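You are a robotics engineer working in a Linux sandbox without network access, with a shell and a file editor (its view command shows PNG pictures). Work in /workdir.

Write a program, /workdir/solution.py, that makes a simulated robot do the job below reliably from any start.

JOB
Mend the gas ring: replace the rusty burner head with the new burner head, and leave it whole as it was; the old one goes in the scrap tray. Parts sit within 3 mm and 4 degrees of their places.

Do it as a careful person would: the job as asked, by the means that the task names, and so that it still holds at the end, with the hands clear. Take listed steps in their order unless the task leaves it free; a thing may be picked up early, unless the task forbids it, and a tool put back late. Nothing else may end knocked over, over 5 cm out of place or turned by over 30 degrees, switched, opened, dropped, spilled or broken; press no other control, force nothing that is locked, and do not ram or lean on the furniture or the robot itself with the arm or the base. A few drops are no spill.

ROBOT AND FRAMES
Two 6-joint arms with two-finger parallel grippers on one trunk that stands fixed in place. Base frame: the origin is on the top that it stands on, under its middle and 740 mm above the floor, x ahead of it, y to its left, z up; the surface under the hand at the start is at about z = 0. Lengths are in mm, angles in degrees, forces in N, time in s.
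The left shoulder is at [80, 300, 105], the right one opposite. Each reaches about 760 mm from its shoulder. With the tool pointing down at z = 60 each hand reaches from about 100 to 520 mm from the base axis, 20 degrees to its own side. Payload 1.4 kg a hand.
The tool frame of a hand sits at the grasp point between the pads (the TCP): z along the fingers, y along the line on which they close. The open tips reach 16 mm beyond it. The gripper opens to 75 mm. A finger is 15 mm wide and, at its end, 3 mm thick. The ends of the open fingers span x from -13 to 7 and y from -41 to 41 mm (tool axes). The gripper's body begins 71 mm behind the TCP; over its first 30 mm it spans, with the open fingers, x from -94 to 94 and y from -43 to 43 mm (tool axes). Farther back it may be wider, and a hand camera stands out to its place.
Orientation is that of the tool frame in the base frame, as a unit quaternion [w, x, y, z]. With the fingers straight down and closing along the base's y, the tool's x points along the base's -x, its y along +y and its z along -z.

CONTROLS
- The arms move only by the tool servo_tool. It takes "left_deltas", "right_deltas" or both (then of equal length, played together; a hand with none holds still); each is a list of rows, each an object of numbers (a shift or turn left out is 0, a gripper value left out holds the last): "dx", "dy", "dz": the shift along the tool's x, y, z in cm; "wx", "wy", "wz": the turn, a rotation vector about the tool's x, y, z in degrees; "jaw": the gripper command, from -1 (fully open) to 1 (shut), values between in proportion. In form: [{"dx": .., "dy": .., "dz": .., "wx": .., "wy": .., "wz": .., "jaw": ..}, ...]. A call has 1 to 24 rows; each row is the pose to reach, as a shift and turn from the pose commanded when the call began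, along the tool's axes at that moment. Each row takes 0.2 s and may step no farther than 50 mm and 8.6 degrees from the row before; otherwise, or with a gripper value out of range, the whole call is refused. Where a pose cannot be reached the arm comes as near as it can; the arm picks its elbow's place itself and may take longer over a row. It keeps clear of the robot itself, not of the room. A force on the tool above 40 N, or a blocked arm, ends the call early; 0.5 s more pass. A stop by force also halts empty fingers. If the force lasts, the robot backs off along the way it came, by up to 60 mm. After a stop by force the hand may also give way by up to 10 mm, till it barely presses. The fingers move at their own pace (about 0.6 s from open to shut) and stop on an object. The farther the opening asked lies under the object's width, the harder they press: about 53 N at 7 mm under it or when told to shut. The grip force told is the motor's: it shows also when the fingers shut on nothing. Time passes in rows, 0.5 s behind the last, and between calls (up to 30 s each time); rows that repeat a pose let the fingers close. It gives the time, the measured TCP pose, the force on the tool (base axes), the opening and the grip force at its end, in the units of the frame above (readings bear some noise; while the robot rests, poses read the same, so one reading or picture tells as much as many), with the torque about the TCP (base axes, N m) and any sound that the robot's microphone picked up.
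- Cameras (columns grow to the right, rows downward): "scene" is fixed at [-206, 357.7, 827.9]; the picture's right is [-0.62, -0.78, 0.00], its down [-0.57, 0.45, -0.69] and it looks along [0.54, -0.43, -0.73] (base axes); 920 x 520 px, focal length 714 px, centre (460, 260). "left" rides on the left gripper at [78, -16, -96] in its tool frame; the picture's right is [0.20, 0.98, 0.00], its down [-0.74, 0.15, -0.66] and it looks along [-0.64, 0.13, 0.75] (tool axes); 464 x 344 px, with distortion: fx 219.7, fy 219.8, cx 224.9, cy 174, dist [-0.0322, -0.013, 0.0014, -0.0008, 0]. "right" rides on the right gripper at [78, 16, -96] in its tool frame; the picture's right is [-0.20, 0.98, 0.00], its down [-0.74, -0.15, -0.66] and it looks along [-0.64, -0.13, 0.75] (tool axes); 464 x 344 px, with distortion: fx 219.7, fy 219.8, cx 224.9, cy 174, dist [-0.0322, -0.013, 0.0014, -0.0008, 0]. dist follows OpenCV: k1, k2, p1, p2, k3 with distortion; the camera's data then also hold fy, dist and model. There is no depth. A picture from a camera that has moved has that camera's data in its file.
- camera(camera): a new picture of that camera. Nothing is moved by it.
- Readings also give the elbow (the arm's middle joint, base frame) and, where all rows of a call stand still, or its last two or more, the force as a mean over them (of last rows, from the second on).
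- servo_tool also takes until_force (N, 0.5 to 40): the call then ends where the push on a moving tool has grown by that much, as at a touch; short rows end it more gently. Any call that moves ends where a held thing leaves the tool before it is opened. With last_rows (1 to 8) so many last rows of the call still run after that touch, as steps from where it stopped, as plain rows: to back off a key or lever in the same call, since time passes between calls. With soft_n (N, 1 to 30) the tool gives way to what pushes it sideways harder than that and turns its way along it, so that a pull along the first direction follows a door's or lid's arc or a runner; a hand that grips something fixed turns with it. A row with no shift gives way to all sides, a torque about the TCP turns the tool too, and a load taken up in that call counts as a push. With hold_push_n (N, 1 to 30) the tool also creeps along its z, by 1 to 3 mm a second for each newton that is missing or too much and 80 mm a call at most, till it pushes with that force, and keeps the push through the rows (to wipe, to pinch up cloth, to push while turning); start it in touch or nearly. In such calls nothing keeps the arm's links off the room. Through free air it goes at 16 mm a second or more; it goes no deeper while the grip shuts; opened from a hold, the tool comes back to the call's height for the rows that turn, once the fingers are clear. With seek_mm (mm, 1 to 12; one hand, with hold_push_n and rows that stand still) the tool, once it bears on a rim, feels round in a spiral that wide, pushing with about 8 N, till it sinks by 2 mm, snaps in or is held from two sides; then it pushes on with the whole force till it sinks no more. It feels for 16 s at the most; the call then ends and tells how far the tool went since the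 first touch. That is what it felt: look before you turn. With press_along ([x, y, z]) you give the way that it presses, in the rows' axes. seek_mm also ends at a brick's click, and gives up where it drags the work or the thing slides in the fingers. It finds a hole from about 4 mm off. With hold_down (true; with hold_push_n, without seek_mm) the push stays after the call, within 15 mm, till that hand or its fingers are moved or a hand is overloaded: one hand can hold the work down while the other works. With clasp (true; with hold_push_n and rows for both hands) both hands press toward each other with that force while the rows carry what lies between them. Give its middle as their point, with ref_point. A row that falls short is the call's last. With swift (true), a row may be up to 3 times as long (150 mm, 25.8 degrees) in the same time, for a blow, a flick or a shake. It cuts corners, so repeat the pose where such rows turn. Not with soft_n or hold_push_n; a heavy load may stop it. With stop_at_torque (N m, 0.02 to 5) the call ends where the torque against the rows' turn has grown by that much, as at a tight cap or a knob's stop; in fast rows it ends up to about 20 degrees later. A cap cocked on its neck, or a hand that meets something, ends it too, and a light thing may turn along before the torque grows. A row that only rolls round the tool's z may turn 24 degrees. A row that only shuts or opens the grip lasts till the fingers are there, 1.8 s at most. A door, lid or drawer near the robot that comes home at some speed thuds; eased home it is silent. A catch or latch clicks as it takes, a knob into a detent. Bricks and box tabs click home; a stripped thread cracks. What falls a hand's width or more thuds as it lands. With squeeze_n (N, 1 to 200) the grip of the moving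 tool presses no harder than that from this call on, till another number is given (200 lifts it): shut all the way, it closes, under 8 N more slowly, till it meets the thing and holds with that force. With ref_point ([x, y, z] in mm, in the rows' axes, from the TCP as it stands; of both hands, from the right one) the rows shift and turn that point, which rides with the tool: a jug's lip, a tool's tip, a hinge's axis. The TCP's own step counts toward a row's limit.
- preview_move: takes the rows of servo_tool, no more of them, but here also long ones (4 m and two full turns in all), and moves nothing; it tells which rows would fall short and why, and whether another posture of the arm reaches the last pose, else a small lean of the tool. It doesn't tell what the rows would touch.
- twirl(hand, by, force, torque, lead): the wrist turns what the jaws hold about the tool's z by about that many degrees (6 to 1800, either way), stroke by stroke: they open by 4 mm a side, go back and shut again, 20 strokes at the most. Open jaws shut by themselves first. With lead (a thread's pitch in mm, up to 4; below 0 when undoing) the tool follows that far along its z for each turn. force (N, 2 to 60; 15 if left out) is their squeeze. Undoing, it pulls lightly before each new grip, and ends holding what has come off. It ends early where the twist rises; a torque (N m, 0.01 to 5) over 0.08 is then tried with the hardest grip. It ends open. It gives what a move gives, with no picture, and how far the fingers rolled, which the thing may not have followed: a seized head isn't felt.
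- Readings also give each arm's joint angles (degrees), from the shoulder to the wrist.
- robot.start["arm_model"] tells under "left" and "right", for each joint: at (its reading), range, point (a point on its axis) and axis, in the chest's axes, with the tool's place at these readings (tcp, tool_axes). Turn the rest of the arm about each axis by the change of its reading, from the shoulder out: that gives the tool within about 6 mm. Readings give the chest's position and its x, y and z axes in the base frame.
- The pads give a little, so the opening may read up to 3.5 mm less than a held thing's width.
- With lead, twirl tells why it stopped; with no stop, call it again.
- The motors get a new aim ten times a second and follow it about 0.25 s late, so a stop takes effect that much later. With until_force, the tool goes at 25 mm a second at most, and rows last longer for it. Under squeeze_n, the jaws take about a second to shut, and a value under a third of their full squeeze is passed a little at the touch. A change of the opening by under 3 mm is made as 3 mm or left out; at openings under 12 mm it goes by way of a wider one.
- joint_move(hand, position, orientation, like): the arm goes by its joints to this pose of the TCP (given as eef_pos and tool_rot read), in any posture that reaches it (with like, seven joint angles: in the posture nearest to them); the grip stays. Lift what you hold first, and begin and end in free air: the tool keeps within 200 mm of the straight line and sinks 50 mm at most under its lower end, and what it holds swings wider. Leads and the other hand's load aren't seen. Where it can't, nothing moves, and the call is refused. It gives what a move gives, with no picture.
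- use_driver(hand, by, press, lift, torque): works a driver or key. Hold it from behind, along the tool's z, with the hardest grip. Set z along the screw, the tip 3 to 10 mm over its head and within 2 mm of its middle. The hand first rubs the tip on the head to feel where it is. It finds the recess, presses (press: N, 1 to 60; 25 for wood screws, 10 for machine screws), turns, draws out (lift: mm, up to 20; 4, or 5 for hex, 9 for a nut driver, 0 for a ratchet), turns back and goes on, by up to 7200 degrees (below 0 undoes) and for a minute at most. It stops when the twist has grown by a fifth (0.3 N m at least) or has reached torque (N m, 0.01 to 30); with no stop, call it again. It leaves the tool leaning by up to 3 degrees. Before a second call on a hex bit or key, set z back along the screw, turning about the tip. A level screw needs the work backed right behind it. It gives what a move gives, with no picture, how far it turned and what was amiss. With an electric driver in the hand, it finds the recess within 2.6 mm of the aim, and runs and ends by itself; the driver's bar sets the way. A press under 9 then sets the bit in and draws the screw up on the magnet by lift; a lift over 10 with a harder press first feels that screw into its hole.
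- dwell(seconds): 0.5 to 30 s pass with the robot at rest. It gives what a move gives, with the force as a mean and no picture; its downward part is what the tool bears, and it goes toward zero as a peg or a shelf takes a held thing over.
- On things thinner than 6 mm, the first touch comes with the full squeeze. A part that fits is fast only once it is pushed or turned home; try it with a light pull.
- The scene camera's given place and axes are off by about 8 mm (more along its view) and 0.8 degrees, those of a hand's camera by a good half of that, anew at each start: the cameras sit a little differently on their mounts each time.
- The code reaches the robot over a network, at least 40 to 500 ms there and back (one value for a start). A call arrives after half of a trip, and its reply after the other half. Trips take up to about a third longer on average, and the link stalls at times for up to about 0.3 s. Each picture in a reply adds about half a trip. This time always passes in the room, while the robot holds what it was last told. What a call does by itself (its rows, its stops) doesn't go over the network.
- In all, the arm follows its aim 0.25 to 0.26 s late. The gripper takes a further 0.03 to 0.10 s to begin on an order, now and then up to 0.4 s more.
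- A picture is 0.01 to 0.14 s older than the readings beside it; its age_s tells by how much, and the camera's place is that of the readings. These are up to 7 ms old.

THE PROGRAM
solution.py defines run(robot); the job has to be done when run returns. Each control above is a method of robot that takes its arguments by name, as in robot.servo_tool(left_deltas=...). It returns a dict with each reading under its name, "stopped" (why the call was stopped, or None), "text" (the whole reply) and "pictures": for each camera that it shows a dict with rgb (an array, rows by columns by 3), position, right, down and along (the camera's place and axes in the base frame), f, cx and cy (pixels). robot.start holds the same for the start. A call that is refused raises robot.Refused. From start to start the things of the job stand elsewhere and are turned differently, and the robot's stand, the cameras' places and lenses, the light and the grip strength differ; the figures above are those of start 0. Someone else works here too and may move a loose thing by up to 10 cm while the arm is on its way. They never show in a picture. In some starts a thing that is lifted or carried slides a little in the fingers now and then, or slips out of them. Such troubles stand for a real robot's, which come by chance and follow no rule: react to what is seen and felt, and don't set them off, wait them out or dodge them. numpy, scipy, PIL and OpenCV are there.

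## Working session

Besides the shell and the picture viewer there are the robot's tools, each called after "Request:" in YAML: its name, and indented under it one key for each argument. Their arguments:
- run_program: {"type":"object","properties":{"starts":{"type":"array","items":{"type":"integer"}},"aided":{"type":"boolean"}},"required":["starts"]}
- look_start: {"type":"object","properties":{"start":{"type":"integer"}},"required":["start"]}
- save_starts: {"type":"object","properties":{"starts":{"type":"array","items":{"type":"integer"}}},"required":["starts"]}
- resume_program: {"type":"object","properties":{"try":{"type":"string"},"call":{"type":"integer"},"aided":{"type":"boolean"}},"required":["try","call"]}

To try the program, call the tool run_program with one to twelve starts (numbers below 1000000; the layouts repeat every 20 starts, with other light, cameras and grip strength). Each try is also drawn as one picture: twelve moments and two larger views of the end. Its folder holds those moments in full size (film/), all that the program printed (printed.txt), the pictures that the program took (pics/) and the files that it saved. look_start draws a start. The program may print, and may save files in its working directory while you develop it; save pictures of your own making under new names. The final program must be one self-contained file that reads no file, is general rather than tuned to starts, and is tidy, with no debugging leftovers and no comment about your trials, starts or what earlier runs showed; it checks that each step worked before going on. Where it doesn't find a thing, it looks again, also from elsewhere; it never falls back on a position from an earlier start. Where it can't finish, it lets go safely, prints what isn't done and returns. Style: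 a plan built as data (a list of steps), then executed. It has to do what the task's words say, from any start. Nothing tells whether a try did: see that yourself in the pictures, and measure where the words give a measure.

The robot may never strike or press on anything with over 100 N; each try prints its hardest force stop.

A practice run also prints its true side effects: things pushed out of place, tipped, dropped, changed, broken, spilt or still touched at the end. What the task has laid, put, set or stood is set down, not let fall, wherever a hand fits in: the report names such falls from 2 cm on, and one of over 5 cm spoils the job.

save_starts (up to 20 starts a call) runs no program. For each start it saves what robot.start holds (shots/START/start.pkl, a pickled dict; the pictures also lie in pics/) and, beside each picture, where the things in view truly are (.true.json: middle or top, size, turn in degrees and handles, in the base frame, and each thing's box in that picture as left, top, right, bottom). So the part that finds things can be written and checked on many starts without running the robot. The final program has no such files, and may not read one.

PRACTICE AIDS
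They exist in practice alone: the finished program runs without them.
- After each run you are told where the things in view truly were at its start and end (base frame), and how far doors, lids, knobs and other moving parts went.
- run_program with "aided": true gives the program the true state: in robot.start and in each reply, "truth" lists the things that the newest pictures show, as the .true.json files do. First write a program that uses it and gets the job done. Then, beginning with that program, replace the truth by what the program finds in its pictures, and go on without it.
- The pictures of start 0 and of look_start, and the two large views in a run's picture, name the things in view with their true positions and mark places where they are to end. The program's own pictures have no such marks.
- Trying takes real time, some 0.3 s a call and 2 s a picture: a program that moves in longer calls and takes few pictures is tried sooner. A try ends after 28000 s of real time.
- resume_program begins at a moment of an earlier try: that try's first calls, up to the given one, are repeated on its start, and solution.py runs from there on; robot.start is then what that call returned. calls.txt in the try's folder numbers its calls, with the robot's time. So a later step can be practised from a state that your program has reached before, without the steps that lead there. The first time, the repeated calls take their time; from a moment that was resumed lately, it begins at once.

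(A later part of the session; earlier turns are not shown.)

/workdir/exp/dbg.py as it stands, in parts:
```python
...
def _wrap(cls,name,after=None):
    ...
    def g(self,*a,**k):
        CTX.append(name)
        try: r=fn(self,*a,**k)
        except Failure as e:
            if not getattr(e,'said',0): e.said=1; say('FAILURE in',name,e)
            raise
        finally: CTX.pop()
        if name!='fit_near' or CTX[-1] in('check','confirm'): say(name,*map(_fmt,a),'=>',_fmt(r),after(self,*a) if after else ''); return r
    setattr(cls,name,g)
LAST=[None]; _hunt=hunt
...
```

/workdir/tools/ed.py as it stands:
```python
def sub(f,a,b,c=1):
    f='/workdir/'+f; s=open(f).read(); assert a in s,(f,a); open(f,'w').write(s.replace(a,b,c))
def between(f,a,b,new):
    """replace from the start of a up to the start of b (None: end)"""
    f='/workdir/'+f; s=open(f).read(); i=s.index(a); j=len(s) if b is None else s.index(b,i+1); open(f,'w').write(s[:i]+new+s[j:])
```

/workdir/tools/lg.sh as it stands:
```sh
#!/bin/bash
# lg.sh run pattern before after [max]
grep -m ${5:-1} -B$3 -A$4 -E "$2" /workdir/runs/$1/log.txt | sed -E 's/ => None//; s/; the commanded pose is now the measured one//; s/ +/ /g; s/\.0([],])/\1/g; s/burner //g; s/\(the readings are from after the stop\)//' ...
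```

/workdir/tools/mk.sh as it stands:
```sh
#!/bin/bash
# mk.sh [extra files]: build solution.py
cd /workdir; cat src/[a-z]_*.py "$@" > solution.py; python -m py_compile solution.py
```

Request:
run_program:
  starts: [16,17,19,24]
  aided: true

```text
start 16: the program ran to its end; ended at 35 s after 11 calls; force stops 0; side effects: none; picture: runs/012_start16/film.png
truly, at the start (base frame, mm): gas ring middle [288.0, 107.0, 39.0], turned -51.0 degrees; new burner head middle [335.0, -157.0, 17.0], turned 150.0 degrees; flame ring middle [278.0, 99.0, 94.0], turned -51.0 degrees; burner cap middle [278.0, 99.0, 99.0], turned -51.0 degrees; pan support middle [278.0, 99.0, 93.0], turned -51.0 degrees; rusty burner head middle [278.0, 99.0, 79.0], turned -51.0 degrees; scrap tray top [507.0, -285.0, 4.0], turned -110.0 degrees; scrap tray middle [507.0, -285.0, 16.0], turned -110.0 degrees; leaflet middle [594.0, 132.0, 133.0], turned -92.0 degrees; gas ring knob middle [225.0, -22.0, 34.0], turned to 0.0 degrees (shut 0.0, open 90.0)
truly, at the end (base frame, mm): gas ring middle [288.0, 107.0, 39.0], turned -51.0 degrees; new burner head middle [335.0, -157.0, 17.0], turned 150.0 degrees; flame ring middle [278.0, 99.0, 94.0], turned -51.0 degrees; burner cap middle [278.0, 99.0, 99.0], turned -51.0 degrees; pan support middle [278.0, 99.0, 93.0], turned -51.0 degrees; rusty burner head middle [278.0, 99.0, 79.0], turned -51.0 degrees; scrap tray top [507.0, -285.0, 4.0], turned -110.0 degrees; gas ring knob middle [225.0, -22.0, 34.0], turned to 0.0 degrees (shut 0.0, open 90.0); scrap tray middle [507.0, -285.0, 16.0], turned -110.0 degrees; leaflet middle [594.0, 132.0, 133.0], turned -92.0 degrees
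truly, parts that move: gas ring knob turns from 0 (shut) to 90 (open) degrees: 0 at the start, 0 to 0 on the way, 0 at the end
e 1229, in look_at
    if self.recognise(arm, picture, thing):
       ~~~~~~~~~~~~~~^^^^^^^^^^^^^^^^^^^^^
  File "solution.py", line 1583, in g
    try: r=fn(self,*a,**k)
           ~~^^^^^^^^^^^^^
  File "solution.py", line 1199, in recognise
    if (thing.doubt or fit.score < FOUND) and not thing.fallen:
                       ^^^^^^^^^
AttributeError: 'NoneType' object has no attribute 'score'

start 17: the program ran to its end; ended at 27 s after 8 calls; force stops 0; side effects: none; picture: runs/012_start17/film.png
truly, at the start (base frame, mm): gas ring middle [308.0, 106.0, 39.0], turned -113.0 degrees; new burner head middle [197.0, -130.0, 17.0], turned 26.0 degrees; flame ring middle [297.0, 111.0, 94.0], turned -113.0 degrees; burner cap middle [297.0, 111.0, 99.0], turned -113.0 degrees; pan support middle [297.0, 111.0, 93.0], turned -113.0 degrees; rusty burner head middle [297.0, 111.0, 79.0], turned -113.0 degrees; scrap tray top [433.0, -260.0, 4.0], turned -100.0 degrees; scrap tray middle [433.0, -260.0, 16.0], turned -100.0 degrees; leaflet middle [622.0, 229.0, 133.0], turned -88.0 degrees; gas ring knob middle [165.0, 101.0, 34.0], turned to 0.0 degrees (shut 0.0, open 90.0)
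truly, at the end (base frame, mm): gas ring middle [308.0, 106.0, 39.0], turned -113.0 degrees; new burner head middle [197.0, -130.0, 17.0], turned 26.0 degrees; flame ring middle [297.0, 111.0, 94.0], turned -113.0 degrees; burner cap middle [297.0, 111.0, 99.0], turned -113.0 degrees; pan support middle [297.0, 111.0, 93.0], turned -113.0 degrees; rusty burner head middle [297.0, 111.0, 79.0], turned -113.0 degrees; scrap tray top [433.0, -260.0, 4.0], turned -100.0 degrees; gas ring knob middle [165.0, 101.0, 34.0], turned to 0.0 degrees (shut 0.0, open 90.0); scrap tray middle [433.0, -260.0, 16.0], turned -100.0 degrees; leaflet middle [622.0, 229.0, 133.0], turned -88.0 degrees; tube lid middle [292.0, -750.0, 15.0], turned 90.0 degrees; bamboo tube middle [382.0, -760.0, 35.0], turned -120.0 degrees; bamboo tube middle [472.0, -760.0, 35.0], turned -170.0 degrees
truly, parts that move: gas ring knob turns from 0 (shut) to 90 (open) degrees: 0 at the start, 0 to 0 on the way, 0 at the end
e 1229, in look_at
    if self.recognise(arm, picture, thing):
       ~~~~~~~~~~~~~~^^^^^^^^^^^^^^^^^^^^^
  File "solution.py", line 1583, in g
    try: r=fn(self,*a,**k)
           ~~^^^^^^^^^^^^^
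  File "solution.py", line 1199, in recognise
    if (thing.doubt or fit.score < FOUND) and not thing.fallen:
                       ^^^^^^^^^
AttributeError: 'NoneType' object has no attribute 'score'

start 19: the program ran to its end; ended at 29 s after 8 calls; force stops 0; side effects: none; picture: runs/012_start19/film.png
truly, at the start (base frame, mm): gas ring middle [299.0, 166.0, 39.0], turned -98.0 degrees; new burner head middle [165.0, -25.0, 17.0], turned 176.0 degrees; flame ring middle [288.0, 167.0, 94.0], turned -98.0 degrees; burner cap middle [288.0, 167.0, 99.0], turned -98.0 degrees; pan support middle [288.0, 167.0, 93.0], turned -98.0 degrees; rusty burner head middle [288.0, 167.0, 79.0], turned -98.0 degrees; scrap tray top [319.0, -248.0, 4.0], turned -80.0 degrees; scrap tray middle [319.0, -248.0, 16.0], turned -80.0 degrees; leaflet middle [609.0, 80.0, 133.0], turned -89.0 degrees; gas ring knob middle [162.0, 125.0, 34.0], turned to 0.0 degrees (shut 0.0, open 90.0)
truly, at the end (base frame, mm): gas ring middle [299.0, 166.0, 39.0], turned -98.0 degrees; new burner head middle [165.0, -25.0, 17.0], turned 176.0 degrees; flame ring middle [288.0, 167.0, 94.0], turned -98.0 degrees; burner cap middle [288.0, 167.0, 99.0], turned -98.0 degrees; pan support middle [288.0, 167.0, 93.0], turned -98.0 degrees; rusty burner head middle [288.0, 167.0, 79.0], turned -98.0 degrees; scrap tray top [319.0, -248.0, 4.0], turned -80.0 degrees; gas ring knob middle [162.0, 125.0, 34.0], turned to 0.0 degrees (shut 0.0, open 90.0); scrap tray middle [319.0, -248.0, 16.0], turned -80.0 degrees; leaflet middle [609.0, 80.0, 133.0], turned -89.0 degrees; tube lid middle [292.0, -750.0, 15.0], turned 90.0 degrees; bamboo tube middle [382.0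, -760.0, 35.0], turned -120.0 degrees; bamboo tube middle [472.0, -760.0, 35.0], turned -170.0 degrees
truly, parts that move: gas ring knob turns from 0 (shut) to 90 (open) degrees: 0 at the start, 0 to 0 on the way, 0 at the end
e 1229, in look_at
    if self.recognise(arm, picture, thing):
       ~~~~~~~~~~~~~~^^^^^^^^^^^^^^^^^^^^^
  File "solution.py", line 1583, in g
    try: r=fn(self,*a,**k)
           ~~^^^^^^^^^^^^^
  File "solution.py", line 1199, in recognise
    if (thing.doubt or fit.score < FOUND) and not thing.fallen:
                       ^^^^^^^^^
AttributeError: 'NoneType' object has no attribute 'score'

start 24: the program ran to its end; ended at 31 s after 12 calls; force stops 0; side effects: none; picture: runs/012_start24/film.png
truly, at the start (base frame, mm): gas ring middle [324.0, 206.0, 39.0], turned -79.0 degrees; new burner head middle [137.0, -149.0, 17.0], turned -128.0 degrees; flame ring middle [313.0, 204.0, 94.0], turned -79.0 degrees; burner cap middle [313.0, 204.0, 99.0], turned -79.0 degrees; pan support middle [313.0, 204.0, 93.0], turned -79.0 degrees; rusty burner head middle [313.0, 204.0, 79.0], turned -79.0 degrees; scrap tray top [412.0, -192.0, 4.0], turned -84.0 degrees; scrap tray middle [412.0, -192.0, 16.0], turned -84.0 degrees; leaflet middle [591.0, 139.0, 133.0], turned -87.0 degrees; gas ring knob middle [208.0, 122.0, 34.0], turned to 0.0 degrees (shut 0.0, open 90.0)
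truly, at the end (base frame, mm): gas ring middle [324.0, 206.0, 39.0], turned -79.0 degrees; new burner head middle [137.0, -149.0, 17.0], turned -128.0 degrees; flame ring middle [313.0, 204.0, 94.0], turned -79.0 degrees; burner cap middle [313.0, 204.0, 99.0], turned -79.0 degrees; pan support middle [313.0, 204.0, 93.0], turned -79.0 degrees; rusty burner head middle [313.0, 204.0, 79.0], turned -79.0 degrees; scrap tray top [412.0, -192.0, 4.0], turned -84.0 degrees; gas ring knob middle [208.0, 122.0, 34.0], turned to 0.0 degrees (shut 0.0, open 90.0); scrap tray middle [412.0, -192.0, 16.0], turned -84.0 degrees; leaflet middle [591.0, 139.0, 133.0], turned -87.0 degrees; tube lid middle [292.0, -800.0, 15.0], turned 90.0 degrees
truly, parts that move: gas ring knob turns from 0 (shut) to 90 (open) degrees: 0 at the start, 0 to 0 on the way, 0 at the end
e 1229, in look_at
    if self.recognise(arm, picture, thing):
       ~~~~~~~~~~~~~~^^^^^^^^^^^^^^^^^^^^^
  File "solution.py", line 1583, in g
    try: r=fn(self,*a,**k)
           ~~^^^^^^^^^^^^^
  File "solution.py", line 1199, in recognise
    if (thing.doubt or fit.score < FOUND) and not thing.fallen:
                       ^^^^^^^^^
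AttributeError: 'NoneType' object has no attribute 'score'
```

```bash
cd /workdir && python - <<'E'
import sys; sys.path.insert(0,'tools')
from ed import *
sub('exp/dbg.py',"after(self,*a) if after else ''); return r","after(self,*a) if after else '')\n        return r")
E
tools/mk.sh exp/dbg.py && echo ok
```

```text
ok
```

Request:
run_program:
  starts: [16,17,19]
  aided: true

```text
start 16: the program ran to its end; ended at 406 s after 275 calls; force stops 0; side effects: none; picture: runs/013_start16/film.png
truly, at the start (base frame, mm): gas ring middle [288.0, 107.0, 39.0], turned -51.0 degrees; new burner head middle [335.0, -157.0, 17.0], turned 150.0 degrees; flame ring middle [278.0, 99.0, 94.0], turned -51.0 degrees; burner cap middle [278.0, 99.0, 99.0], turned -51.0 degrees; pan support middle [278.0, 99.0, 93.0], turned -51.0 degrees; rusty burner head middle [278.0, 99.0, 79.0], turned -51.0 degrees; scrap tray top [507.0, -285.0, 4.0], turned -110.0 degrees; scrap tray middle [507.0, -285.0, 16.0], turned -110.0 degrees; leaflet middle [594.0, 132.0, 133.0], turned -92.0 degrees; gas ring knob middle [225.0, -22.0, 34.0], turned to 0.0 degrees (shut 0.0, open 90.0)
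truly, at the end (base frame, mm): gas ring middle [288.0, 107.0, 39.0], turned -51.0 degrees; new burner head middle [277.0, 99.0, 79.0], turned -179.0 degrees; flame ring middle [276.0, 99.0, 94.0], turned -6.0 degrees; burner cap middle [277.0, 99.0, 99.0], turned -15.0 degrees; pan support middle [278.0, 98.0, 93.0], turned -51.0 degrees; rusty burner head middle [516.0, -289.0, 21.0], turned -109.0 degrees; scrap tray top [507.0, -285.0, 4.0], turned -110.0 degrees; scrap tray middle [507.0, -285.0, 16.0], turned -110.0 degrees; gas ring knob middle [225.0, -22.0, 34.0], turned to 0.0 degrees (shut 0.0, open 90.0); leaflet middle [594.0, 132.0, 133.0], turned -92.0 degrees
truly, parts that move: gas ring knob turns from 0 (shut) to 90 (open) degrees: 0 at the start, 0 to 0 on the way, 0 at the end

start 17: the program ran to its end; ended at 1456 s after 670 calls; force stops 0; side effects: none; picture: runs/013_start17/film.png
truly, at the start (base frame, mm): gas ring middle [308.0, 106.0, 39.0], turned -113.0 degrees; new burner head middle [197.0, -130.0, 17.0], turned 26.0 degrees; flame ring middle [297.0, 111.0, 94.0], turned -113.0 degrees; burner cap middle [297.0, 111.0, 99.0], turned -113.0 degrees; pan support middle [297.0, 111.0, 93.0], turned -113.0 degrees; rusty burner head middle [297.0, 111.0, 79.0], turned -113.0 degrees; scrap tray top [433.0, -260.0, 4.0], turned -100.0 degrees; scrap tray middle [433.0, -260.0, 16.0], turned -100.0 degrees; leaflet middle [622.0, 229.0, 133.0], turned -88.0 degrees; gas ring knob middle [165.0, 101.0, 34.0], turned to 0.0 degrees (shut 0.0, open 90.0)
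truly, at the end (base frame, mm): gas ring middle [308.0, 106.0, 39.0], turned -113.0 degrees; new burner head middle [297.0, 111.0, 79.0], turned 93.0 degrees; flame ring middle [298.0, 111.0, 94.0], turned -161.0 degrees; burner cap middle [297.0, 111.0, 99.0], turned -49.0 degrees; pan support middle [299.0, 110.0, 93.0], turned -23.0 degrees; rusty burner head middle [433.0, -260.0, 21.0], turned -172.0 degrees; scrap tray top [433.0, -260.0, 4.0], turned -100.0 degrees; scrap tray middle [433.0, -260.0, 16.0], turned -100.0 degrees; gas ring knob middle [165.0, 101.0, 34.0], turned to 0.0 degrees (shut 0.0, open 90.0); leaflet middle [625.0, 229.0, 133.0], turned -87.0 degrees; tube lid middle [292.0, -750.0, 15.0], turned 90.0 degrees; bamboo tube middle [382.0, -760.0, 35.0], turned -120.0 degrees; bamboo tube middle [472.0, -760.0, 35.0], turned -170.0 degrees
truly, parts that move: gas ring knob turns from 0 (shut) to 90 (open) degrees: 0 at the start, 0 to 0 on the way, 0 at the end
Trouble: the flame ring was not found.
Trouble: the flame ring was not found.
Trouble: the flame ring was not found.
Trouble: the flame ring was not where it had been.
Trouble: the flame ring was not where it had been.
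Trouble: the flame ring was not where it had been.

start 19: the program ran to its end; ended at 526 s after 327 calls; force stops 0; side effects: none; picture: runs/013_start19/film.png
truly, at the start (base frame, mm): gas ring middle [299.0, 166.0, 39.0], turned -98.0 degrees; new burner head middle [165.0, -25.0, 17.0], turned 176.0 degrees; flame ring middle [288.0, 167.0, 94.0], turned -98.0 degrees; burner cap middle [288.0, 167.0, 99.0], turned -98.0 degrees; pan support middle [288.0, 167.0, 93.0], turned -98.0 degrees; rusty burner head middle [288.0, 167.0, 79.0], turned -98.0 degrees; scrap tray top [319.0, -248.0, 4.0], turned -80.0 degrees; scrap tray middle [319.0, -248.0, 16.0], turned -80.0 degrees; leaflet middle [609.0, 80.0, 133.0], turned -89.0 degrees; gas ring knob middle [162.0, 125.0, 34.0], turned to 0.0 degrees (shut 0.0, open 90.0)
truly, at the end (base frame, mm): gas ring middle [299.0, 166.0, 39.0], turned -98.0 degrees; new burner head middle [287.0, 168.0, 79.0], turned -100.0 degrees; flame ring middle [286.0, 167.0, 94.0], turned -86.0 degrees; burner cap middle [287.0, 167.0, 99.0], turned -64.0 degrees; pan support middle [288.0, 167.0, 93.0], turned -9.0 degrees; rusty burner head middle [327.0, -245.0, 21.0], turned -152.0 degrees; scrap tray top [320.0, -247.0, 4.0], turned -80.0 degrees; scrap tray middle [320.0, -247.0, 16.0], turned -80.0 degrees; gas ring knob middle [162.0, 125.0, 34.0], turned to 0.0 degrees (shut 0.0, open 90.0); tube lid middle [292.0, -750.0, 15.0], turned 90.0 degrees; bamboo tube middle [382.0, -760.0, 35.0], turned -120.0 degrees
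truly, parts that move: gas ring knob turns from 0 (shut) to 90 (open) degrees: 0 at the start, 0 to 0 on the way, 0 at the end
Trouble: the rusty burner head could not be lined up with the scrap tray.
```

View /workdir/runs/013_start17/film.png

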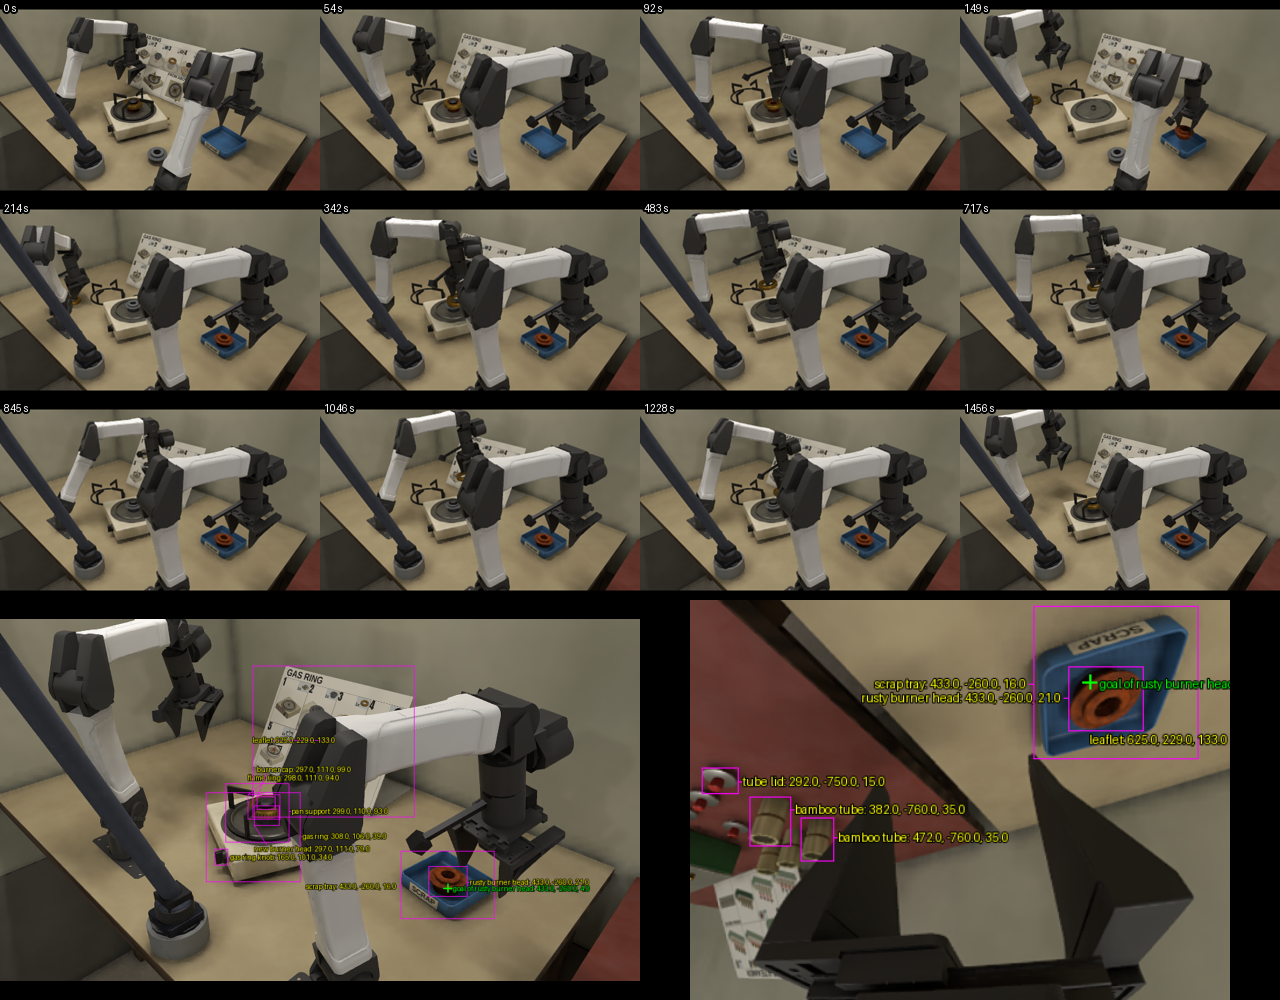

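```bash
cd /workdir && grep -nE "^\[[0-9]+ t[0-9]+\] (pick|put|bring|judge|lose|FAILURE|  !!|search|confirm)" runs/013_start17/log.txt | sed -E 's/ => None//; s/ +/ /g; s/burner //g' | cut -c1-200
```

```text
22:[18 t36] pick pan support None => left 
35:[32 t55] judge pan support [351.9 383.9 -0.4] yaw64.5 tilt0.9 standing miss [352.3 383.6 30.6] truth [352.0, 380.0, 31.0] yaw -24.0 tilt 0 z [0.0, 62.0]
37:[32 t55] put Leg(1.2 left lean 9 -> [352. 383.] tilt 0) 
38:[32 t55] bring pan support None 
51:[43 t68] pick cap None => left 
64:[58 t85] judge cap [435.5 251.5 -1.2] yaw65.3 tilt0.9 standing miss [435.4 251.3 9.8] truth [435.0, 248.0, 11.0] yaw -83.0 tilt 0 z [0.0, 22.0]
66:[58 t85] put Leg(3.1 left lean 8 -> [436. 251.] tilt 0) 
67:[58 t85] bring cap None 
80:[73 t102] pick flame ring None => left 
93:[86 t119] judge flame ring [196.3 468.6 2.3] yaw65.8 tilt1.6 standing miss [196.4 468.4 9.8] truth [198.0, 464.0, 8.0] yaw -101.0 tilt 0 z [0.0, 15.0]
95:[86 t119] put Leg(4.2 left lean 9 -> [196. 467.] tilt 0) 
96:[86 t119] bring flame ring None 
110:[101 t142] pick rusty head scrap tray => right 
129:[125 t167] judge rusty head [ 435. -267.4 5.4] yaw78.1 tilt1.1 FALLEN miss [ 435.1 -267.1 21.9] truth [433.0, -260.0, 21.0] yaw -172.0 tilt 0 z [4.0, 37.0]
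131:[125 t167] put Leg(0.0 right lean 16 -> scrap tray tilt 0) 
132:[125 t167] bring rusty head scrap tray 
146:[139 t189] pick new head gas ring => left 
161:[155 t207] judge new head [305.5 107.8 63.4] yaw66.2 tilt0.1 seated miss [ 0.3 1.1 1.4 0.1 -0. 0. ] truth [297.0, 111.0, 79.0] yaw 93.0 tilt 0 z [62.0, 95.0]
163:[155 t207] put Leg(0.5 left lean 8 -> gas ring tilt 0) 
164:[155 t207] bring new head gas ring 
177:[168 t223] pick flame ring gas ring => left 
193:[185 t243] judge flame ring [300.7 111.5 86.9] yaw67.2 tilt0.1 seated miss [-0.7 0.3 0.9 -0.1 -0.1 0. ] truth [297.0, 110.0, 94.0] yaw -105.0 tilt 0 z [86.0, 101.0]
195:[185 t243] put Leg(0.5 left lean 9 -> gas ring tilt 0) 
196:[185 t243] bring flame ring gas ring 
209:[199 t258] pick cap gas ring => left 
225:[216 t285] lose flame ring [300.3 111.9 86. ] yaw67.2 tilt0.0 
227:[216 t285] judge cap [300.3 111.8 88. ] yaw67.2 tilt0.2 seated miss [-0.1 -0.1 0. -0. 0.2 0. ] truth [298.0, 111.0, 99.0] yaw -81.0 tilt 0 z [88.0, 110.0]
229:[216 t285] put Leg(0.5 left lean 8 -> gas ring tilt 0) 
243:[229 t316] confirm flame ring [453.1 98.3 52. ] yaw-44.8 tilt66.7 => False 
259:[244 t357] confirm flame ring [495.6 86.9 37.1] yaw10.8 tilt42.1 => False 
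279:[263 t408] confirm flame ring [234.7 147.9 69.5] yaw42.3 tilt115.1 => False 
293:[276 t447] confirm flame ring [308.7 30.6 87.8] yaw-17.1 tilt113.9 => False 
301:[282 t468] confirm flame ring [271.5 -38.3 26.5] yaw4.1 tilt33.5 => False 
302:[282 t468] FAILURE in search the flame ring was not found
311:[289 t486] confirm flame ring [413. 138. 110.7] yaw-38.2 tilt109.4 => False 
322:[298 t508] confirm flame ring [428.2 93.3 36. ] yaw-24.0 tilt65.7 => False 
330:[304 t525] confirm flame ring [386.5 -0.6 39.5] yaw50.1 tilt84.6 => False 
350:[323 t570] confirm flame ring [284.4 165.4 81.3] yaw121.4 tilt112.0 => False 
358:[329 t589] confirm flame ring [302.1 40.9 86.1] yaw-124.6 tilt112.8 => False 
369:[339 t619] confirm flame ring [259.3 24.6 82.5] yaw122.8 tilt113.2 => False 
387:[358 t684] confirm flame ring [299.5 -54.6 28.9] yaw3.8 tilt148.1 => False 
388:[358 t684] FAILURE in search the flame ring was not found
403:[371 t720] confirm flame ring [437.1 64.6 41.8] yaw-77.9 tilt92.9 => False 
420:[388 t762] confirm flame ring [217.2 197.3 108.9] yaw104.6 tilt111.7 => False 
428:[394 t781] confirm flame ring [301.2 41.2 85.3] yaw-124.7 tilt112.3 => False 
452:[418 t862] confirm flame ring [273.9 -29. 17.8] yaw63.2 tilt38.5 => False 
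461:[425 t883] confirm flame ring [275.1 206.1 63.8] yaw48.3 tilt114.0 => False 
465:[428 t891] FAILURE in search the flame ring was not found
473:[434 t908] confirm flame ring [402.4 119. 113.5] yaw-42.6 tilt68.2 => False 
480:[440 t924] confirm flame ring [460.3 24.6 33.8] yaw8.9 tilt41.3 => False 
488:[446 t939] confirm flame ring [438.1 111.6 30.9] yaw-47.2 tilt65.2 => False 
496:[452 t954] confirm flame ring [247.4 138.3 146.4] yaw101.7 tilt111.8 => False 
509:[464 t991] judge flame ring [463.8 193.3 64.7] yaw-0.0 tilt1.4 FALLEN miss [463.6 193.3 72.2] truth [465.0, 191.0, 73.0] yaw -112.0 tilt 1 z [64.0, 81.0]
510:[464 t991] confirm flame ring [454.3 202.2 35.9] yaw-8.8 tilt140.3 => True 
511:[464 t991] search flame ring 
516:[468 t1028] lose flame ring [463.8 193.3 64.7] yaw67.2 tilt1.4 
517:[468 t1028] FAILURE in line_up the flame ring was not where it had been
534:[483 t1071] judge flame ring [428.7 78.9 69.3] yaw-0.5 tilt2.5 FALLEN miss [428.7 79.2 76.8] truth [430.0, 76.0, 76.0] yaw 144.0 tilt 3 z [66.0, 86.0]
535:[483 t1071] confirm flame ring [417.5 63.7 17.9] yaw45.0 tilt34.0 => True 
536:[483 t1071] search flame ring 
542:[490 t1119] lose flame ring [428.7 78.9 69.3] yaw67.2 tilt2.5 
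543:[490 t1119] FAILURE in line_up the flame ring was not where it had been
559:[506 t1172] confirm flame ring [357.1 -18.7 36.9] yaw-5.1 tilt129.1 => False 
568:[513 t1192] judge flame ring [426.4 202.2 61.3] yaw0.0 tilt1.6 FALLEN miss [426.2 202.2 68.8] truth [426.0, 200.0, 69.0] yaw -112.0 tilt 2 z [60.0, 77.0]
569:[513 t1192] confirm flame ring [451.8 206.8 30.4] yaw-42.1 tilt112.1 => True 
570:[513 t1192] search flame ring 
575:[517 t1231] lose flame ring [426.4 202.2 61.3] yaw67.2 tilt1.6 
576:[517 t1231] FAILURE in line_up the flame ring was not where it had been
584:[523 t1251] confirm flame ring [430.9 151.1 57.5] yaw-12.9 tilt114.4 => False 
594:[533 t1277] judge flame ring [491.2 134.9 10.1] yaw-1.3 tilt13.5 FALLEN miss [492.3 136.2 17.3] truth [491.0, 135.0, 16.0] yaw -120.0 tilt 11 z [0.0, 32.0]
595:[533 t1277] confirm flame ring [491.1 112.8 23.9] yaw5.0 tilt145.9 => True 
596:[533 t1277] search flame ring 
609:[544 t1303] pick flame ring None => left 
622:[558 t1322] judge flame ring [ 160.5 -111.1 6.2] yaw68.4 tilt1.2 standing miss [ 160.6 -111. 13.7] truth [160.0, -107.0, 8.0] yaw -167.0 tilt 0 z [0.0, 15.0]
624:[558 t1322] put Leg(4.5 left lean 20 -> [ 160. -109.] tilt 0) 
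625:[558 t1322] bring flame ring None 
638:[571 t1337] pick cap None => left 
651:[585 t1352] judge cap [446.8 252.1 -1.4] yaw66.9 tilt0.6 standing miss [446.8 252. 9.6] truth [446.0, 249.0, 11.0] yaw -50.0 tilt 0 z [0.0, 22.0]
653:[585 t1352] put Leg(4.1 left lean 7 -> [448. 251.] tilt 0) 
654:[585 t1352] bring cap None 
667:[601 t1373] pick flame ring gas ring => left 
683:[614 t1388] judge flame ring [300. 113.1 87. ] yaw66.9 tilt0.3 seated miss [ 0.9 -0.4 1. 0.1 0.3 -0. ] truth [298.0, 111.0, 94.0] yaw -161.0 tilt 0 z [86.0, 101.0]
685:[614 t1388] put Leg(0.8 left lean 8 -> gas ring tilt 0) 
686:[614 t1388] bring flame ring gas ring 
699:[628 t1405] pick cap gas ring => left 
716:[644 t1422] judge cap [299.4 112.8 91.5] yaw67.4 tilt4.0 seated miss [ 0.1 1.4 3.5 -3.5 -1.9 0. ] truth [297.0, 111.0, 99.0] yaw -49.0 tilt 0 z [88.0, 110.0]
718:[644 t1422] put Leg(0.5 left lean 8 -> gas ring tilt 0) 
719:[644 t1422] bring cap gas ring 
732:[655 t1435] pick pan support gas ring => left 
750:[669 t1452] judge pan support [302.7 111.2 62.2] yaw65.8 tilt0.4 seated miss [-0.3 -0.9 0.2 -0.3 -0.3 0.2] truth [299.0, 110.0, 93.0] yaw -23.0 tilt 0 z [62.0, 124.0]
752:[669 t1452] put Leg(1.9 left lean 8 -> gas ring tilt 0) 
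753:[669 t1452] bring pan support gas ring 
```

```bash
cd /workdir && sed -n 196,232p runs/013_start17/log.txt | sed -E 's/ => None//; s/ +/ /g; s/burner //g' | cut -c1-260; ls runs/013_start17/pics | sed -n 1,400p | awk 'NR%1==0' | grep png | tr '\n' ' ' | cut -c1-1500
```

```text
[185 t243] bring flame ring gas ring 
[185 t243] next_leg cap gas ring left,right => Leg(2.4 left lean 8 -> gas ring tilt 0) 
[186 t245] jaws 50 => 49.60 at [288.9 81.3 140.2] F[-0.4, -0.1, 0.3] gap 49.6
[187 t248] go left [434.8 251.6 68.7] yaw172.5 tilt172.0 at [435.4 252.2 90.4] F[-2.0, 0.2, 0.1] gap 49.6
[188 t248] recognise left cap => True Fit(0.94 n83) [435. 252.6 0. ] yaw65.3 tilt0.0 resid [ 0.8 -1.5 -3.3 -0.2 -0.2 -0. ] truth [435.0, 248.0, 11.0] yaw -83.0 tilt 0 z [0.0, 22.0]
[188 t248] next_leg cap gas ring left => Leg(2.4 left lean 8 -> gas ring tilt 0) 
[189 t249] jaws 50 => 49.60 at [435.1 252.6 90.5] F[-0.4, 0.1, -0.8] gap 49.6
[191 t252] settle [434.4 252.7 46.7] yaw172.7 tilt172.0 1.50 => 1.23 
[192 t252] recognise left cap => True Fit(0.91 n85) [436. 252.2 0. ] yaw65.3 tilt0.0 resid [ 0.6 -1. -1.5 -0.2 -0.7 -0. ] truth [435.0, 248.0, 11.0] yaw -83.0 tilt 0 z [0.0, 22.0]
[192 t252] line_up cap gas ring => left,[-0.2 0.6 30.2] yaw107.4 tilt172.0 
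[196 t256] settle [435.3 252.3 30.2] yaw172.7 tilt172.0 1.00 3 => 2.33 
[197 t257] jaws 0 => 36.20 at [434.4 253.2 28. ] F[-0.1, -0.6, 0.0] gap 36.2
[199 t258] measure_load left Fit(0.89 n70) [434.7 253.6 10.8] yaw65.4 tilt0.9 held [ 3. 0.3 29.4] gap 36.2 truth [433.0, 250.0, 23.0] yaw -83.0 tilt 1 z [12.0, 35.0]
[199 t258] pick cap gas ring => left 
[199 t258] onward left gas ring => Leg(0.5 left lean 8 -> gas ring tilt 0) 
[201 t263] go left [300.4 112.1 152.5] yaw174.7 tilt172.3 at [299.5 113.4 152.8] F[0.7, -0.5, -1.9] gap 36.2
[202 t263] measure_load left Fit(0.66 n70) [300.5 113.2 123.3] yaw67.6 tilt0.1 held [ 3. 0.3 29.4] gap 36.2 truth [298.0, 112.0, 134.0] yaw -80.0 tilt 1 z [123.0, 145.0]
[202 t263] recognise left gas ring => True Fit(0.81 n530) [300.3 111.7 0. ] yaw67.2 tilt0.0 resid [-0. 0. 0. 0. -0. 0.] truth [308.0, 106.0, 39.0] yaw -113.0 tilt 0 z [0.0, 78.0]
[206 t267] settle [299.4 111.8 132.5] yaw174.7 tilt172.3 => 0.67 
[207 t267] measure_load left Fit(0.56 n71) [299.7 111.3 102.7] yaw67.4 tilt0.3 held [ 3. 0.3 29.4] gap 36.2 truth [297.0, 110.0, 113.0] yaw -81.0 tilt 1 z [102.0, 125.0]
[207 t267] recognise left gas ring => True Fit(0.82 n501) [300.3 111.7 0. ] yaw67.2 tilt0.0 resid [-0. 0. 0.1 -0. -0. 0. ] truth [308.0, 106.0, 39.0] yaw -113.0 tilt 0 z [0.0, 78.0]
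[210 t270] lower left [300.3 111.7 88. ] yaw67.2 tilt0.0 => -0.25 at [299.3 111.9 117.4] F[0.0, 0.4, 3.1] gap 36.2
[211 t271] jaws 42.20 => 41.60 at [299.8 111.7 116.5] F[-0.6, -1.0, 1.4] gap 41.6
[213 t278] jaws 50 => 43.00 at [298.1 112.3 117.3] F[-0.4, 0.5, -2.8] gap 43.0
[214 t279] let_go left 
[215 t285] jaws 70 => 43.10 at [297.8 112.7 141. ] F[0.1, 1.1, -1.8] gap 43.1
[216 t285] recognise left gas ring => True Fit(0.55 n547) [300.3 111.9 0. ] yaw67.2 tilt0.0 resid [-0. 0.1 0. 0.1 0. 0. ] truth [308.0, 106.0, 39.0] yaw -113.0 tilt 0 z [0.0, 78.0]
[216 t285] fit_near left new head [300.3 111.9 62. ] yaw67.2 tilt0.0 8 4,2,2.50 => Fit(0.00 n10) 
[216 t285] fit_near left flame ring [300.3 111.9 86. ] yaw67.2 tilt0.0 8 4,2,2.50 => Fit(0.23 n112) 
[216 t285] lose flame ring [300.3 111.9 86. ] yaw67.2 tilt0.0 
[216 t285] fit_near left cap [300.3 111.9 88. ] yaw67.2 tilt0.0 8 4,2,2.50 => Fit(0.56 n56) 
[216 t285] judge cap [300.3 111.8 88. ] yaw67.2 tilt0.2 seated miss [-0.1 -0.1 0. -0. 0.2 0. ] truth [298.0, 111.0, 99.0] yaw -81.0 tilt 0 z [88.0, 110.0]
[216 t285] check left cap gas ring 
[216 t285] put Leg(0.5 left lean 8 -> gas ring tilt 0) 
[217 t291] jaws 75 => 43.10 at [297.6 112.5 141. ] F[-0.1, -0.1, -2.1] gap 43.1
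[219 t294] go left [280.4 125.5 207.5] yaw141.6 tilt168.0 at [281.7 125.3 205.4] F[0.1, 0.2, -3.2] gap 43.1
[220 t294] spot left flame ring 
000_left.png 000_right.png 000_scene.png 001_scene.png 006_left.png 010_left.png 016_left.png 022_left.png 027_left.png 039_left.png 043_left.png 046_left.png 052_left.png 056_left.png 070_left.png 075_left.png 079_left.png 087_left.png 091_left.png 103_left.png 110_right.png 114_right.png 121_right.png 125_right.png 131_right.png 136_right.png 148_right.png 154_left.png 158_left.png 164_left.png 166_left.png 171_left.png 181_left.png 185_left.png 188_left.png 195_left.png 199_left.png 204_left.png 214_left.png 217_left.png 221_left.png 229_left.png 232_left.png 237_left.png 248_left.png 252_left.png 256_left.png 259_left.png 262_left.png 266_left.png 269_left.png 273_left.png 276_left.png 279_left.png 284_left.png 287_left.png 291_left.png 294_left.png 297_left.png 301_left.png 304_left.png 307_left.png 312_left.png 315_left.png 319_left.png 322_right.png 326_left.png 330_left.png 333_left.png 336_left.png 339_left.png 343_left.png 346_left.png 349_left.png 353_left.png 356_left.png 359_left.png 362_left.png 366_left.png 370_left.png 373_left.png 376_left.png 381_left.png 384_left.png 387_right.png 392_left.png 396_left.png 401_left.png 405_right.png 409_left.png 412_left.png 415_left.png 419_left.png 423_left.png 426_left.png 429_left.png 432_left.png 437_left.png 440_left.png 443_left.png 446_left.png 451_left.png 454_right.png 458_left.png 461_left.png 466_left.png 469_right.png 473_left.png 476_left.png 480_left.png 483_left.png 486_left.png 489_left.png 492_left.png 495
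```

```bash
cd /workdir && W=250 tools/lg.sh 013_start19 "FAILURE" 26 28
```

```text
[123 t206] measure_load right Fit(0.75 n188) [305.3 -52.1 14.3] yaw81.1 tilt2.0 held [ 5.9 -0.4 41.1] gap 47.0 truth [301, -49, 30] yaw -125.0 tilt 2 z [12, 48]
[123 t206] pick rusty head scrap tray => right 
[123 t206] onward right scrap tray => Leg(0.0 right lean 8 -> scrap tray tilt 0) 
[124 t210] go right [ 337. -242.3 80.5] yaw-168.2 tilt171.7 at [ 337.6 -241.9 91.4] F[0.8, 0.3, -2.3] gap 46.4
[125 t210] measure_load right Fit(0.68 n191) [ 337.7 -242. 49.8] yaw47.3 tilt0.4 held [ 5.9 -0.4 41.1] gap 46.4 truth [333, -240, 67] yaw -153.0 tilt 1 z [50, 85]
[125 t210] recognise right scrap tray => True Fit(0.89 n42) [ 252.7 -258.5 0. ] yaw7.2 tilt0.0 resid [47.9 -0. -1. 0. 0.9 -0. ] truth [319, -248, 16] yaw -80.0 tilt 0 z [0, 32]
[125 t210] onward right scrap tray => Leg(0.7 right lean 8 -> scrap tray tilt 0) 
[126 t213] go right [ 252.8 -258.1 59.5] yaw152.3 tilt171.7 at [ 253.9 -256.8 88.5] F[1.1, -0.1, -2.2] gap 46.4
[130 t219] settle [ 252.8 -258.1 59.5] yaw152.3 tilt171.7 => 9.02 
[131 t219] measure_load right Fit(0.73 n169) [ 250.4 -259. 26.7] yaw8.0 tilt4.0 held [ 3.9 0.1 40.8] gap 46.2 truth [244, -256, 48] yaw 168.0 tilt 5 z [27, 68]
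[131 t219] recognise right scrap tray => True Fit(0.90 n66) [ 340.2 -257. 0. ] yaw6.3 tilt0.0 resid [ 4. -0.5 -2.6 -1.6 -0.3 0.2] truth [319, -247, 16] yaw -80.0 tilt 0 z [0, 32]
[131 t219] onward right scrap tray => Leg(0.0 right lean 4 -> scrap tray tilt 0) 
[135 t226] go right [ 341.4 -256.4 59. ] yaw-171.3 tilt176.2 at [ 343.3 -256.3 88.2] F[-0.8, -0.6, -3] gap 46.2
[139 t231] settle [ 341.4 -256.4 59. ] yaw-171.3 tilt176.2 => 0.73 
[140 t231] measure_load right Fit(0.44 n175) [ 340.1 -256.7 18.6] yaw44.4 tilt0.2 held [ 3.9 0.1 40.8] gap 46.2 truth [323, -255, 33] yaw -155.0 tilt 2 z [15, 51]
[140 t231] recognise right scrap tray => True Fit(0.71 n81) [ 338.5 -249. 0. ] yaw6.9 tilt0.0 resid [-1. -0. 0.2 -0.5 -0.7 -0.1] truth [320, -247, 16] yaw -80.0 tilt 0 z [0, 32]
[144 t236] settle [ 339.7 -248.4 59. ] yaw-170.7 tilt176.2 => 0.37 
[145 t236] measure_load right Fit(0.44 n175) [ 338.4 -249.3 18.1] yaw44.9 tilt0.1 held [ 3.9 0.1 40.8] gap 46.2 truth [320, -247, 34] yaw -154.0 tilt 2 z [15, 52]
[145 t236] recognise right scrap tray => True Fit(0.77 n84) [ 342.9 -249.1 0. ] yaw6.8 tilt0.0 resid [ 0.1 -0. -0.1 -0.7 -0.6 -0.1] truth [320, -247, 16] yaw -80.0 tilt 0 z [0, 32]
[147 t239] settle [ 344.2 -248.5 59. ] yaw-170.8 tilt176.2 => 0.46 
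[148 t239] measure_load right Fit(0.43 n174) [ 342.6 -249.3 18.4] yaw44.9 tilt0.3 held [ 3.9 0.1 40.8] gap 46.2 truth [325, -247, 34] yaw -154.0 tilt 2 z [16, 52]
[148 t239] recognise right scrap tray => True Fit(0.72 n83) [ 337.8 -249.5 0. ] yaw6.8 tilt0.0 resid [-0.2 0. -0.1 -0.9 -0.3 -0. ] truth [320, -247, 16] yaw -80.0 tilt 0 z [0, 32]
[152 t244] settle [ 339. -248.9 59. ] yaw-170.8 tilt176.2 => 0.63 
[153 t244] measure_load right Fit(0.43 n174) [ 337.7 -249.8 17.4] yaw44.9 tilt0.1 held [ 3.9 0.1 40.8] gap 46.2 truth [320, -248, 33] yaw -154.0 tilt 1 z [15, 50]
[153 t244] recognise right scrap tray => True Fit(0.78 n83) [ 343. -248.3 0. ] yaw7.0 tilt0.0 resid [ 0.1 0. -0.1 -0.6 -0.3 -0.1] truth [320, -247, 16] yaw -80.0 tilt 0 z [0, 32]
[157 t248] settle [ 344.2 -247.7 59. ] yaw-170.6 tilt176.2 => 0.88 
[157 t248] FAILURE in put the rusty head could not be lined up with the scrap tray
[157 t248] onward right None => Leg(1.5 right lean 4 -> [ 376. -397.] tilt 0) 
[159 t252] go right [ 377.4 -397. 76. ] yaw163.0 tilt176.2 at [ 379.3 -397.5 78.6] F[-1.1, 0.3, -3.6] gap 46.2
[160 t252] measure_load right Fit(0.75 n180) [ 378. -397.5 37.7] yaw18.8 tilt0.1 held [ 3.9 0.1 40.8] gap 46.2 truth [362, -391, 54] yaw 180.0 tilt 2 z [36, 72]
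[160 t252] is_bare right [ 376. -397. 16.5] 46.00 => True 
[161 t255] settle [ 377.4 -397. 55. ] yaw163.0 tilt176.2 2 => 1.81 
[164 t258] lower right [ 376. -397. 0.] yaw18.6 tilt0.0 => 0.59 at [ 376.6 -397.6 41.9] F[0, -0.1, -1] gap 46.2
[165 t260] jaws 52.20 => 52.30 at [ 376.7 -398.1 41.8] F[1, -0.3, -0.7] gap 52.3
[167 t262] jaws 62 => 62.20 at [ 376.5 -398.1 45.9] F[-0.7, 0.4, 0.4] gap 62.2
[168 t264] let_go right 
[169 t265] jaws 70 => 70.10 at [ 376.9 -397.2 67.9] F[0.3, -0.2, 0] gap 70.1
[170 t265] fit_near right rusty head [ 376. -397. 0.] yaw81.0 tilt0.0 8 4,2,2.50 => Fit(0.76 n207) 
[170 t265] fit_near right rusty head [ 376.1 -397.9 34.5] yaw81.0 tilt178.6 6 8,8,12 => Fit(0.39 n187) 
[170 t265] judge rusty head [ 376.5 -398.6 -0.5] yaw81.0 tilt1.4 standing miss [ 376.3 -398.3 16. ] truth [359, -391, 17] yaw -180.0 tilt 0 z [0, 33]
[170 t265] check right rusty head None 
[170 t265] put Leg(1.5 right lean 4 -> [ 376. -397.] tilt 0) 
[170 t265] next_leg rusty head scrap tray left,right => Leg(0.0 right lean 8 -> scrap tray tilt 0) 
[171 t268] jaws 62 => 62.20 at [ 377.6 -397.6 70.9] F[-0.2, -0.2, -0.1] gap 62.2
[172 t269] go right [ 375.8 -398.4 79.7] yaw162.6 tilt172.0 at [ 375.3 -399.1 79.1] F[1.6, 0.5, 0.1] gap 62.2
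[173 t269] recognise right rusty head => True Fit(0.72 n207) [ 376.1 -398.4 0. ] yaw81.0 tilt0.0 resid [-0.3 -0.7 -0.4 -0.9 0.5 -0. ] truth [359, -391, 17] yaw -180.0 tilt 0 z [0, 33]
[173 t269] next_leg rusty head scrap tray right => Leg(0.0 right lean 8 -> scrap tray tilt 0) 
[174 t271] jaws 62 => 62.20 at [ 375.1 -398.8 78.8] F[0.5, 0.1, 0.3] gap 62.2
[176 t273] settle [ 375.5 -398.2 57.7] yaw162.6 tilt172.0 1.50 => 1.01 
[177 t273] recognise right rusty head => True Fit(0.77 n203) [ 376.3 -396.7 0. ] yaw81.0 tilt0.0 resid [-0.2 -0.4 -0.2 -0.4 0.4 -0. ] truth [359, -391, 17] yaw -180.0 tilt 0 z [0, 33]
[177 t273] line_up rusty head scrap tray => right,[ 0.1 0.7 41.5] yaw81.6 tilt172.0 
[180 t278] settle [ 375.7 -396.5 41.5] yaw162.6 tilt172.0 1.00 3 => 0.65 
[181 t280] jaws 0 => 46.00 at [ 376.6 -396.6 41.3] F[-0.6, -0.8, 1.7] gap 46.0
[183 t281] measure_load right Fit(0.70 n186) [ 373.6 -397.5 15. ] yaw81.0 tilt0.5 held [ 5.2 -0.4 41.1] gap 46.0 truth [357, -391, 31] yaw -179.0 tilt 1 z [14, 49]
[183 t281] pick rusty head scrap tray => right 
```

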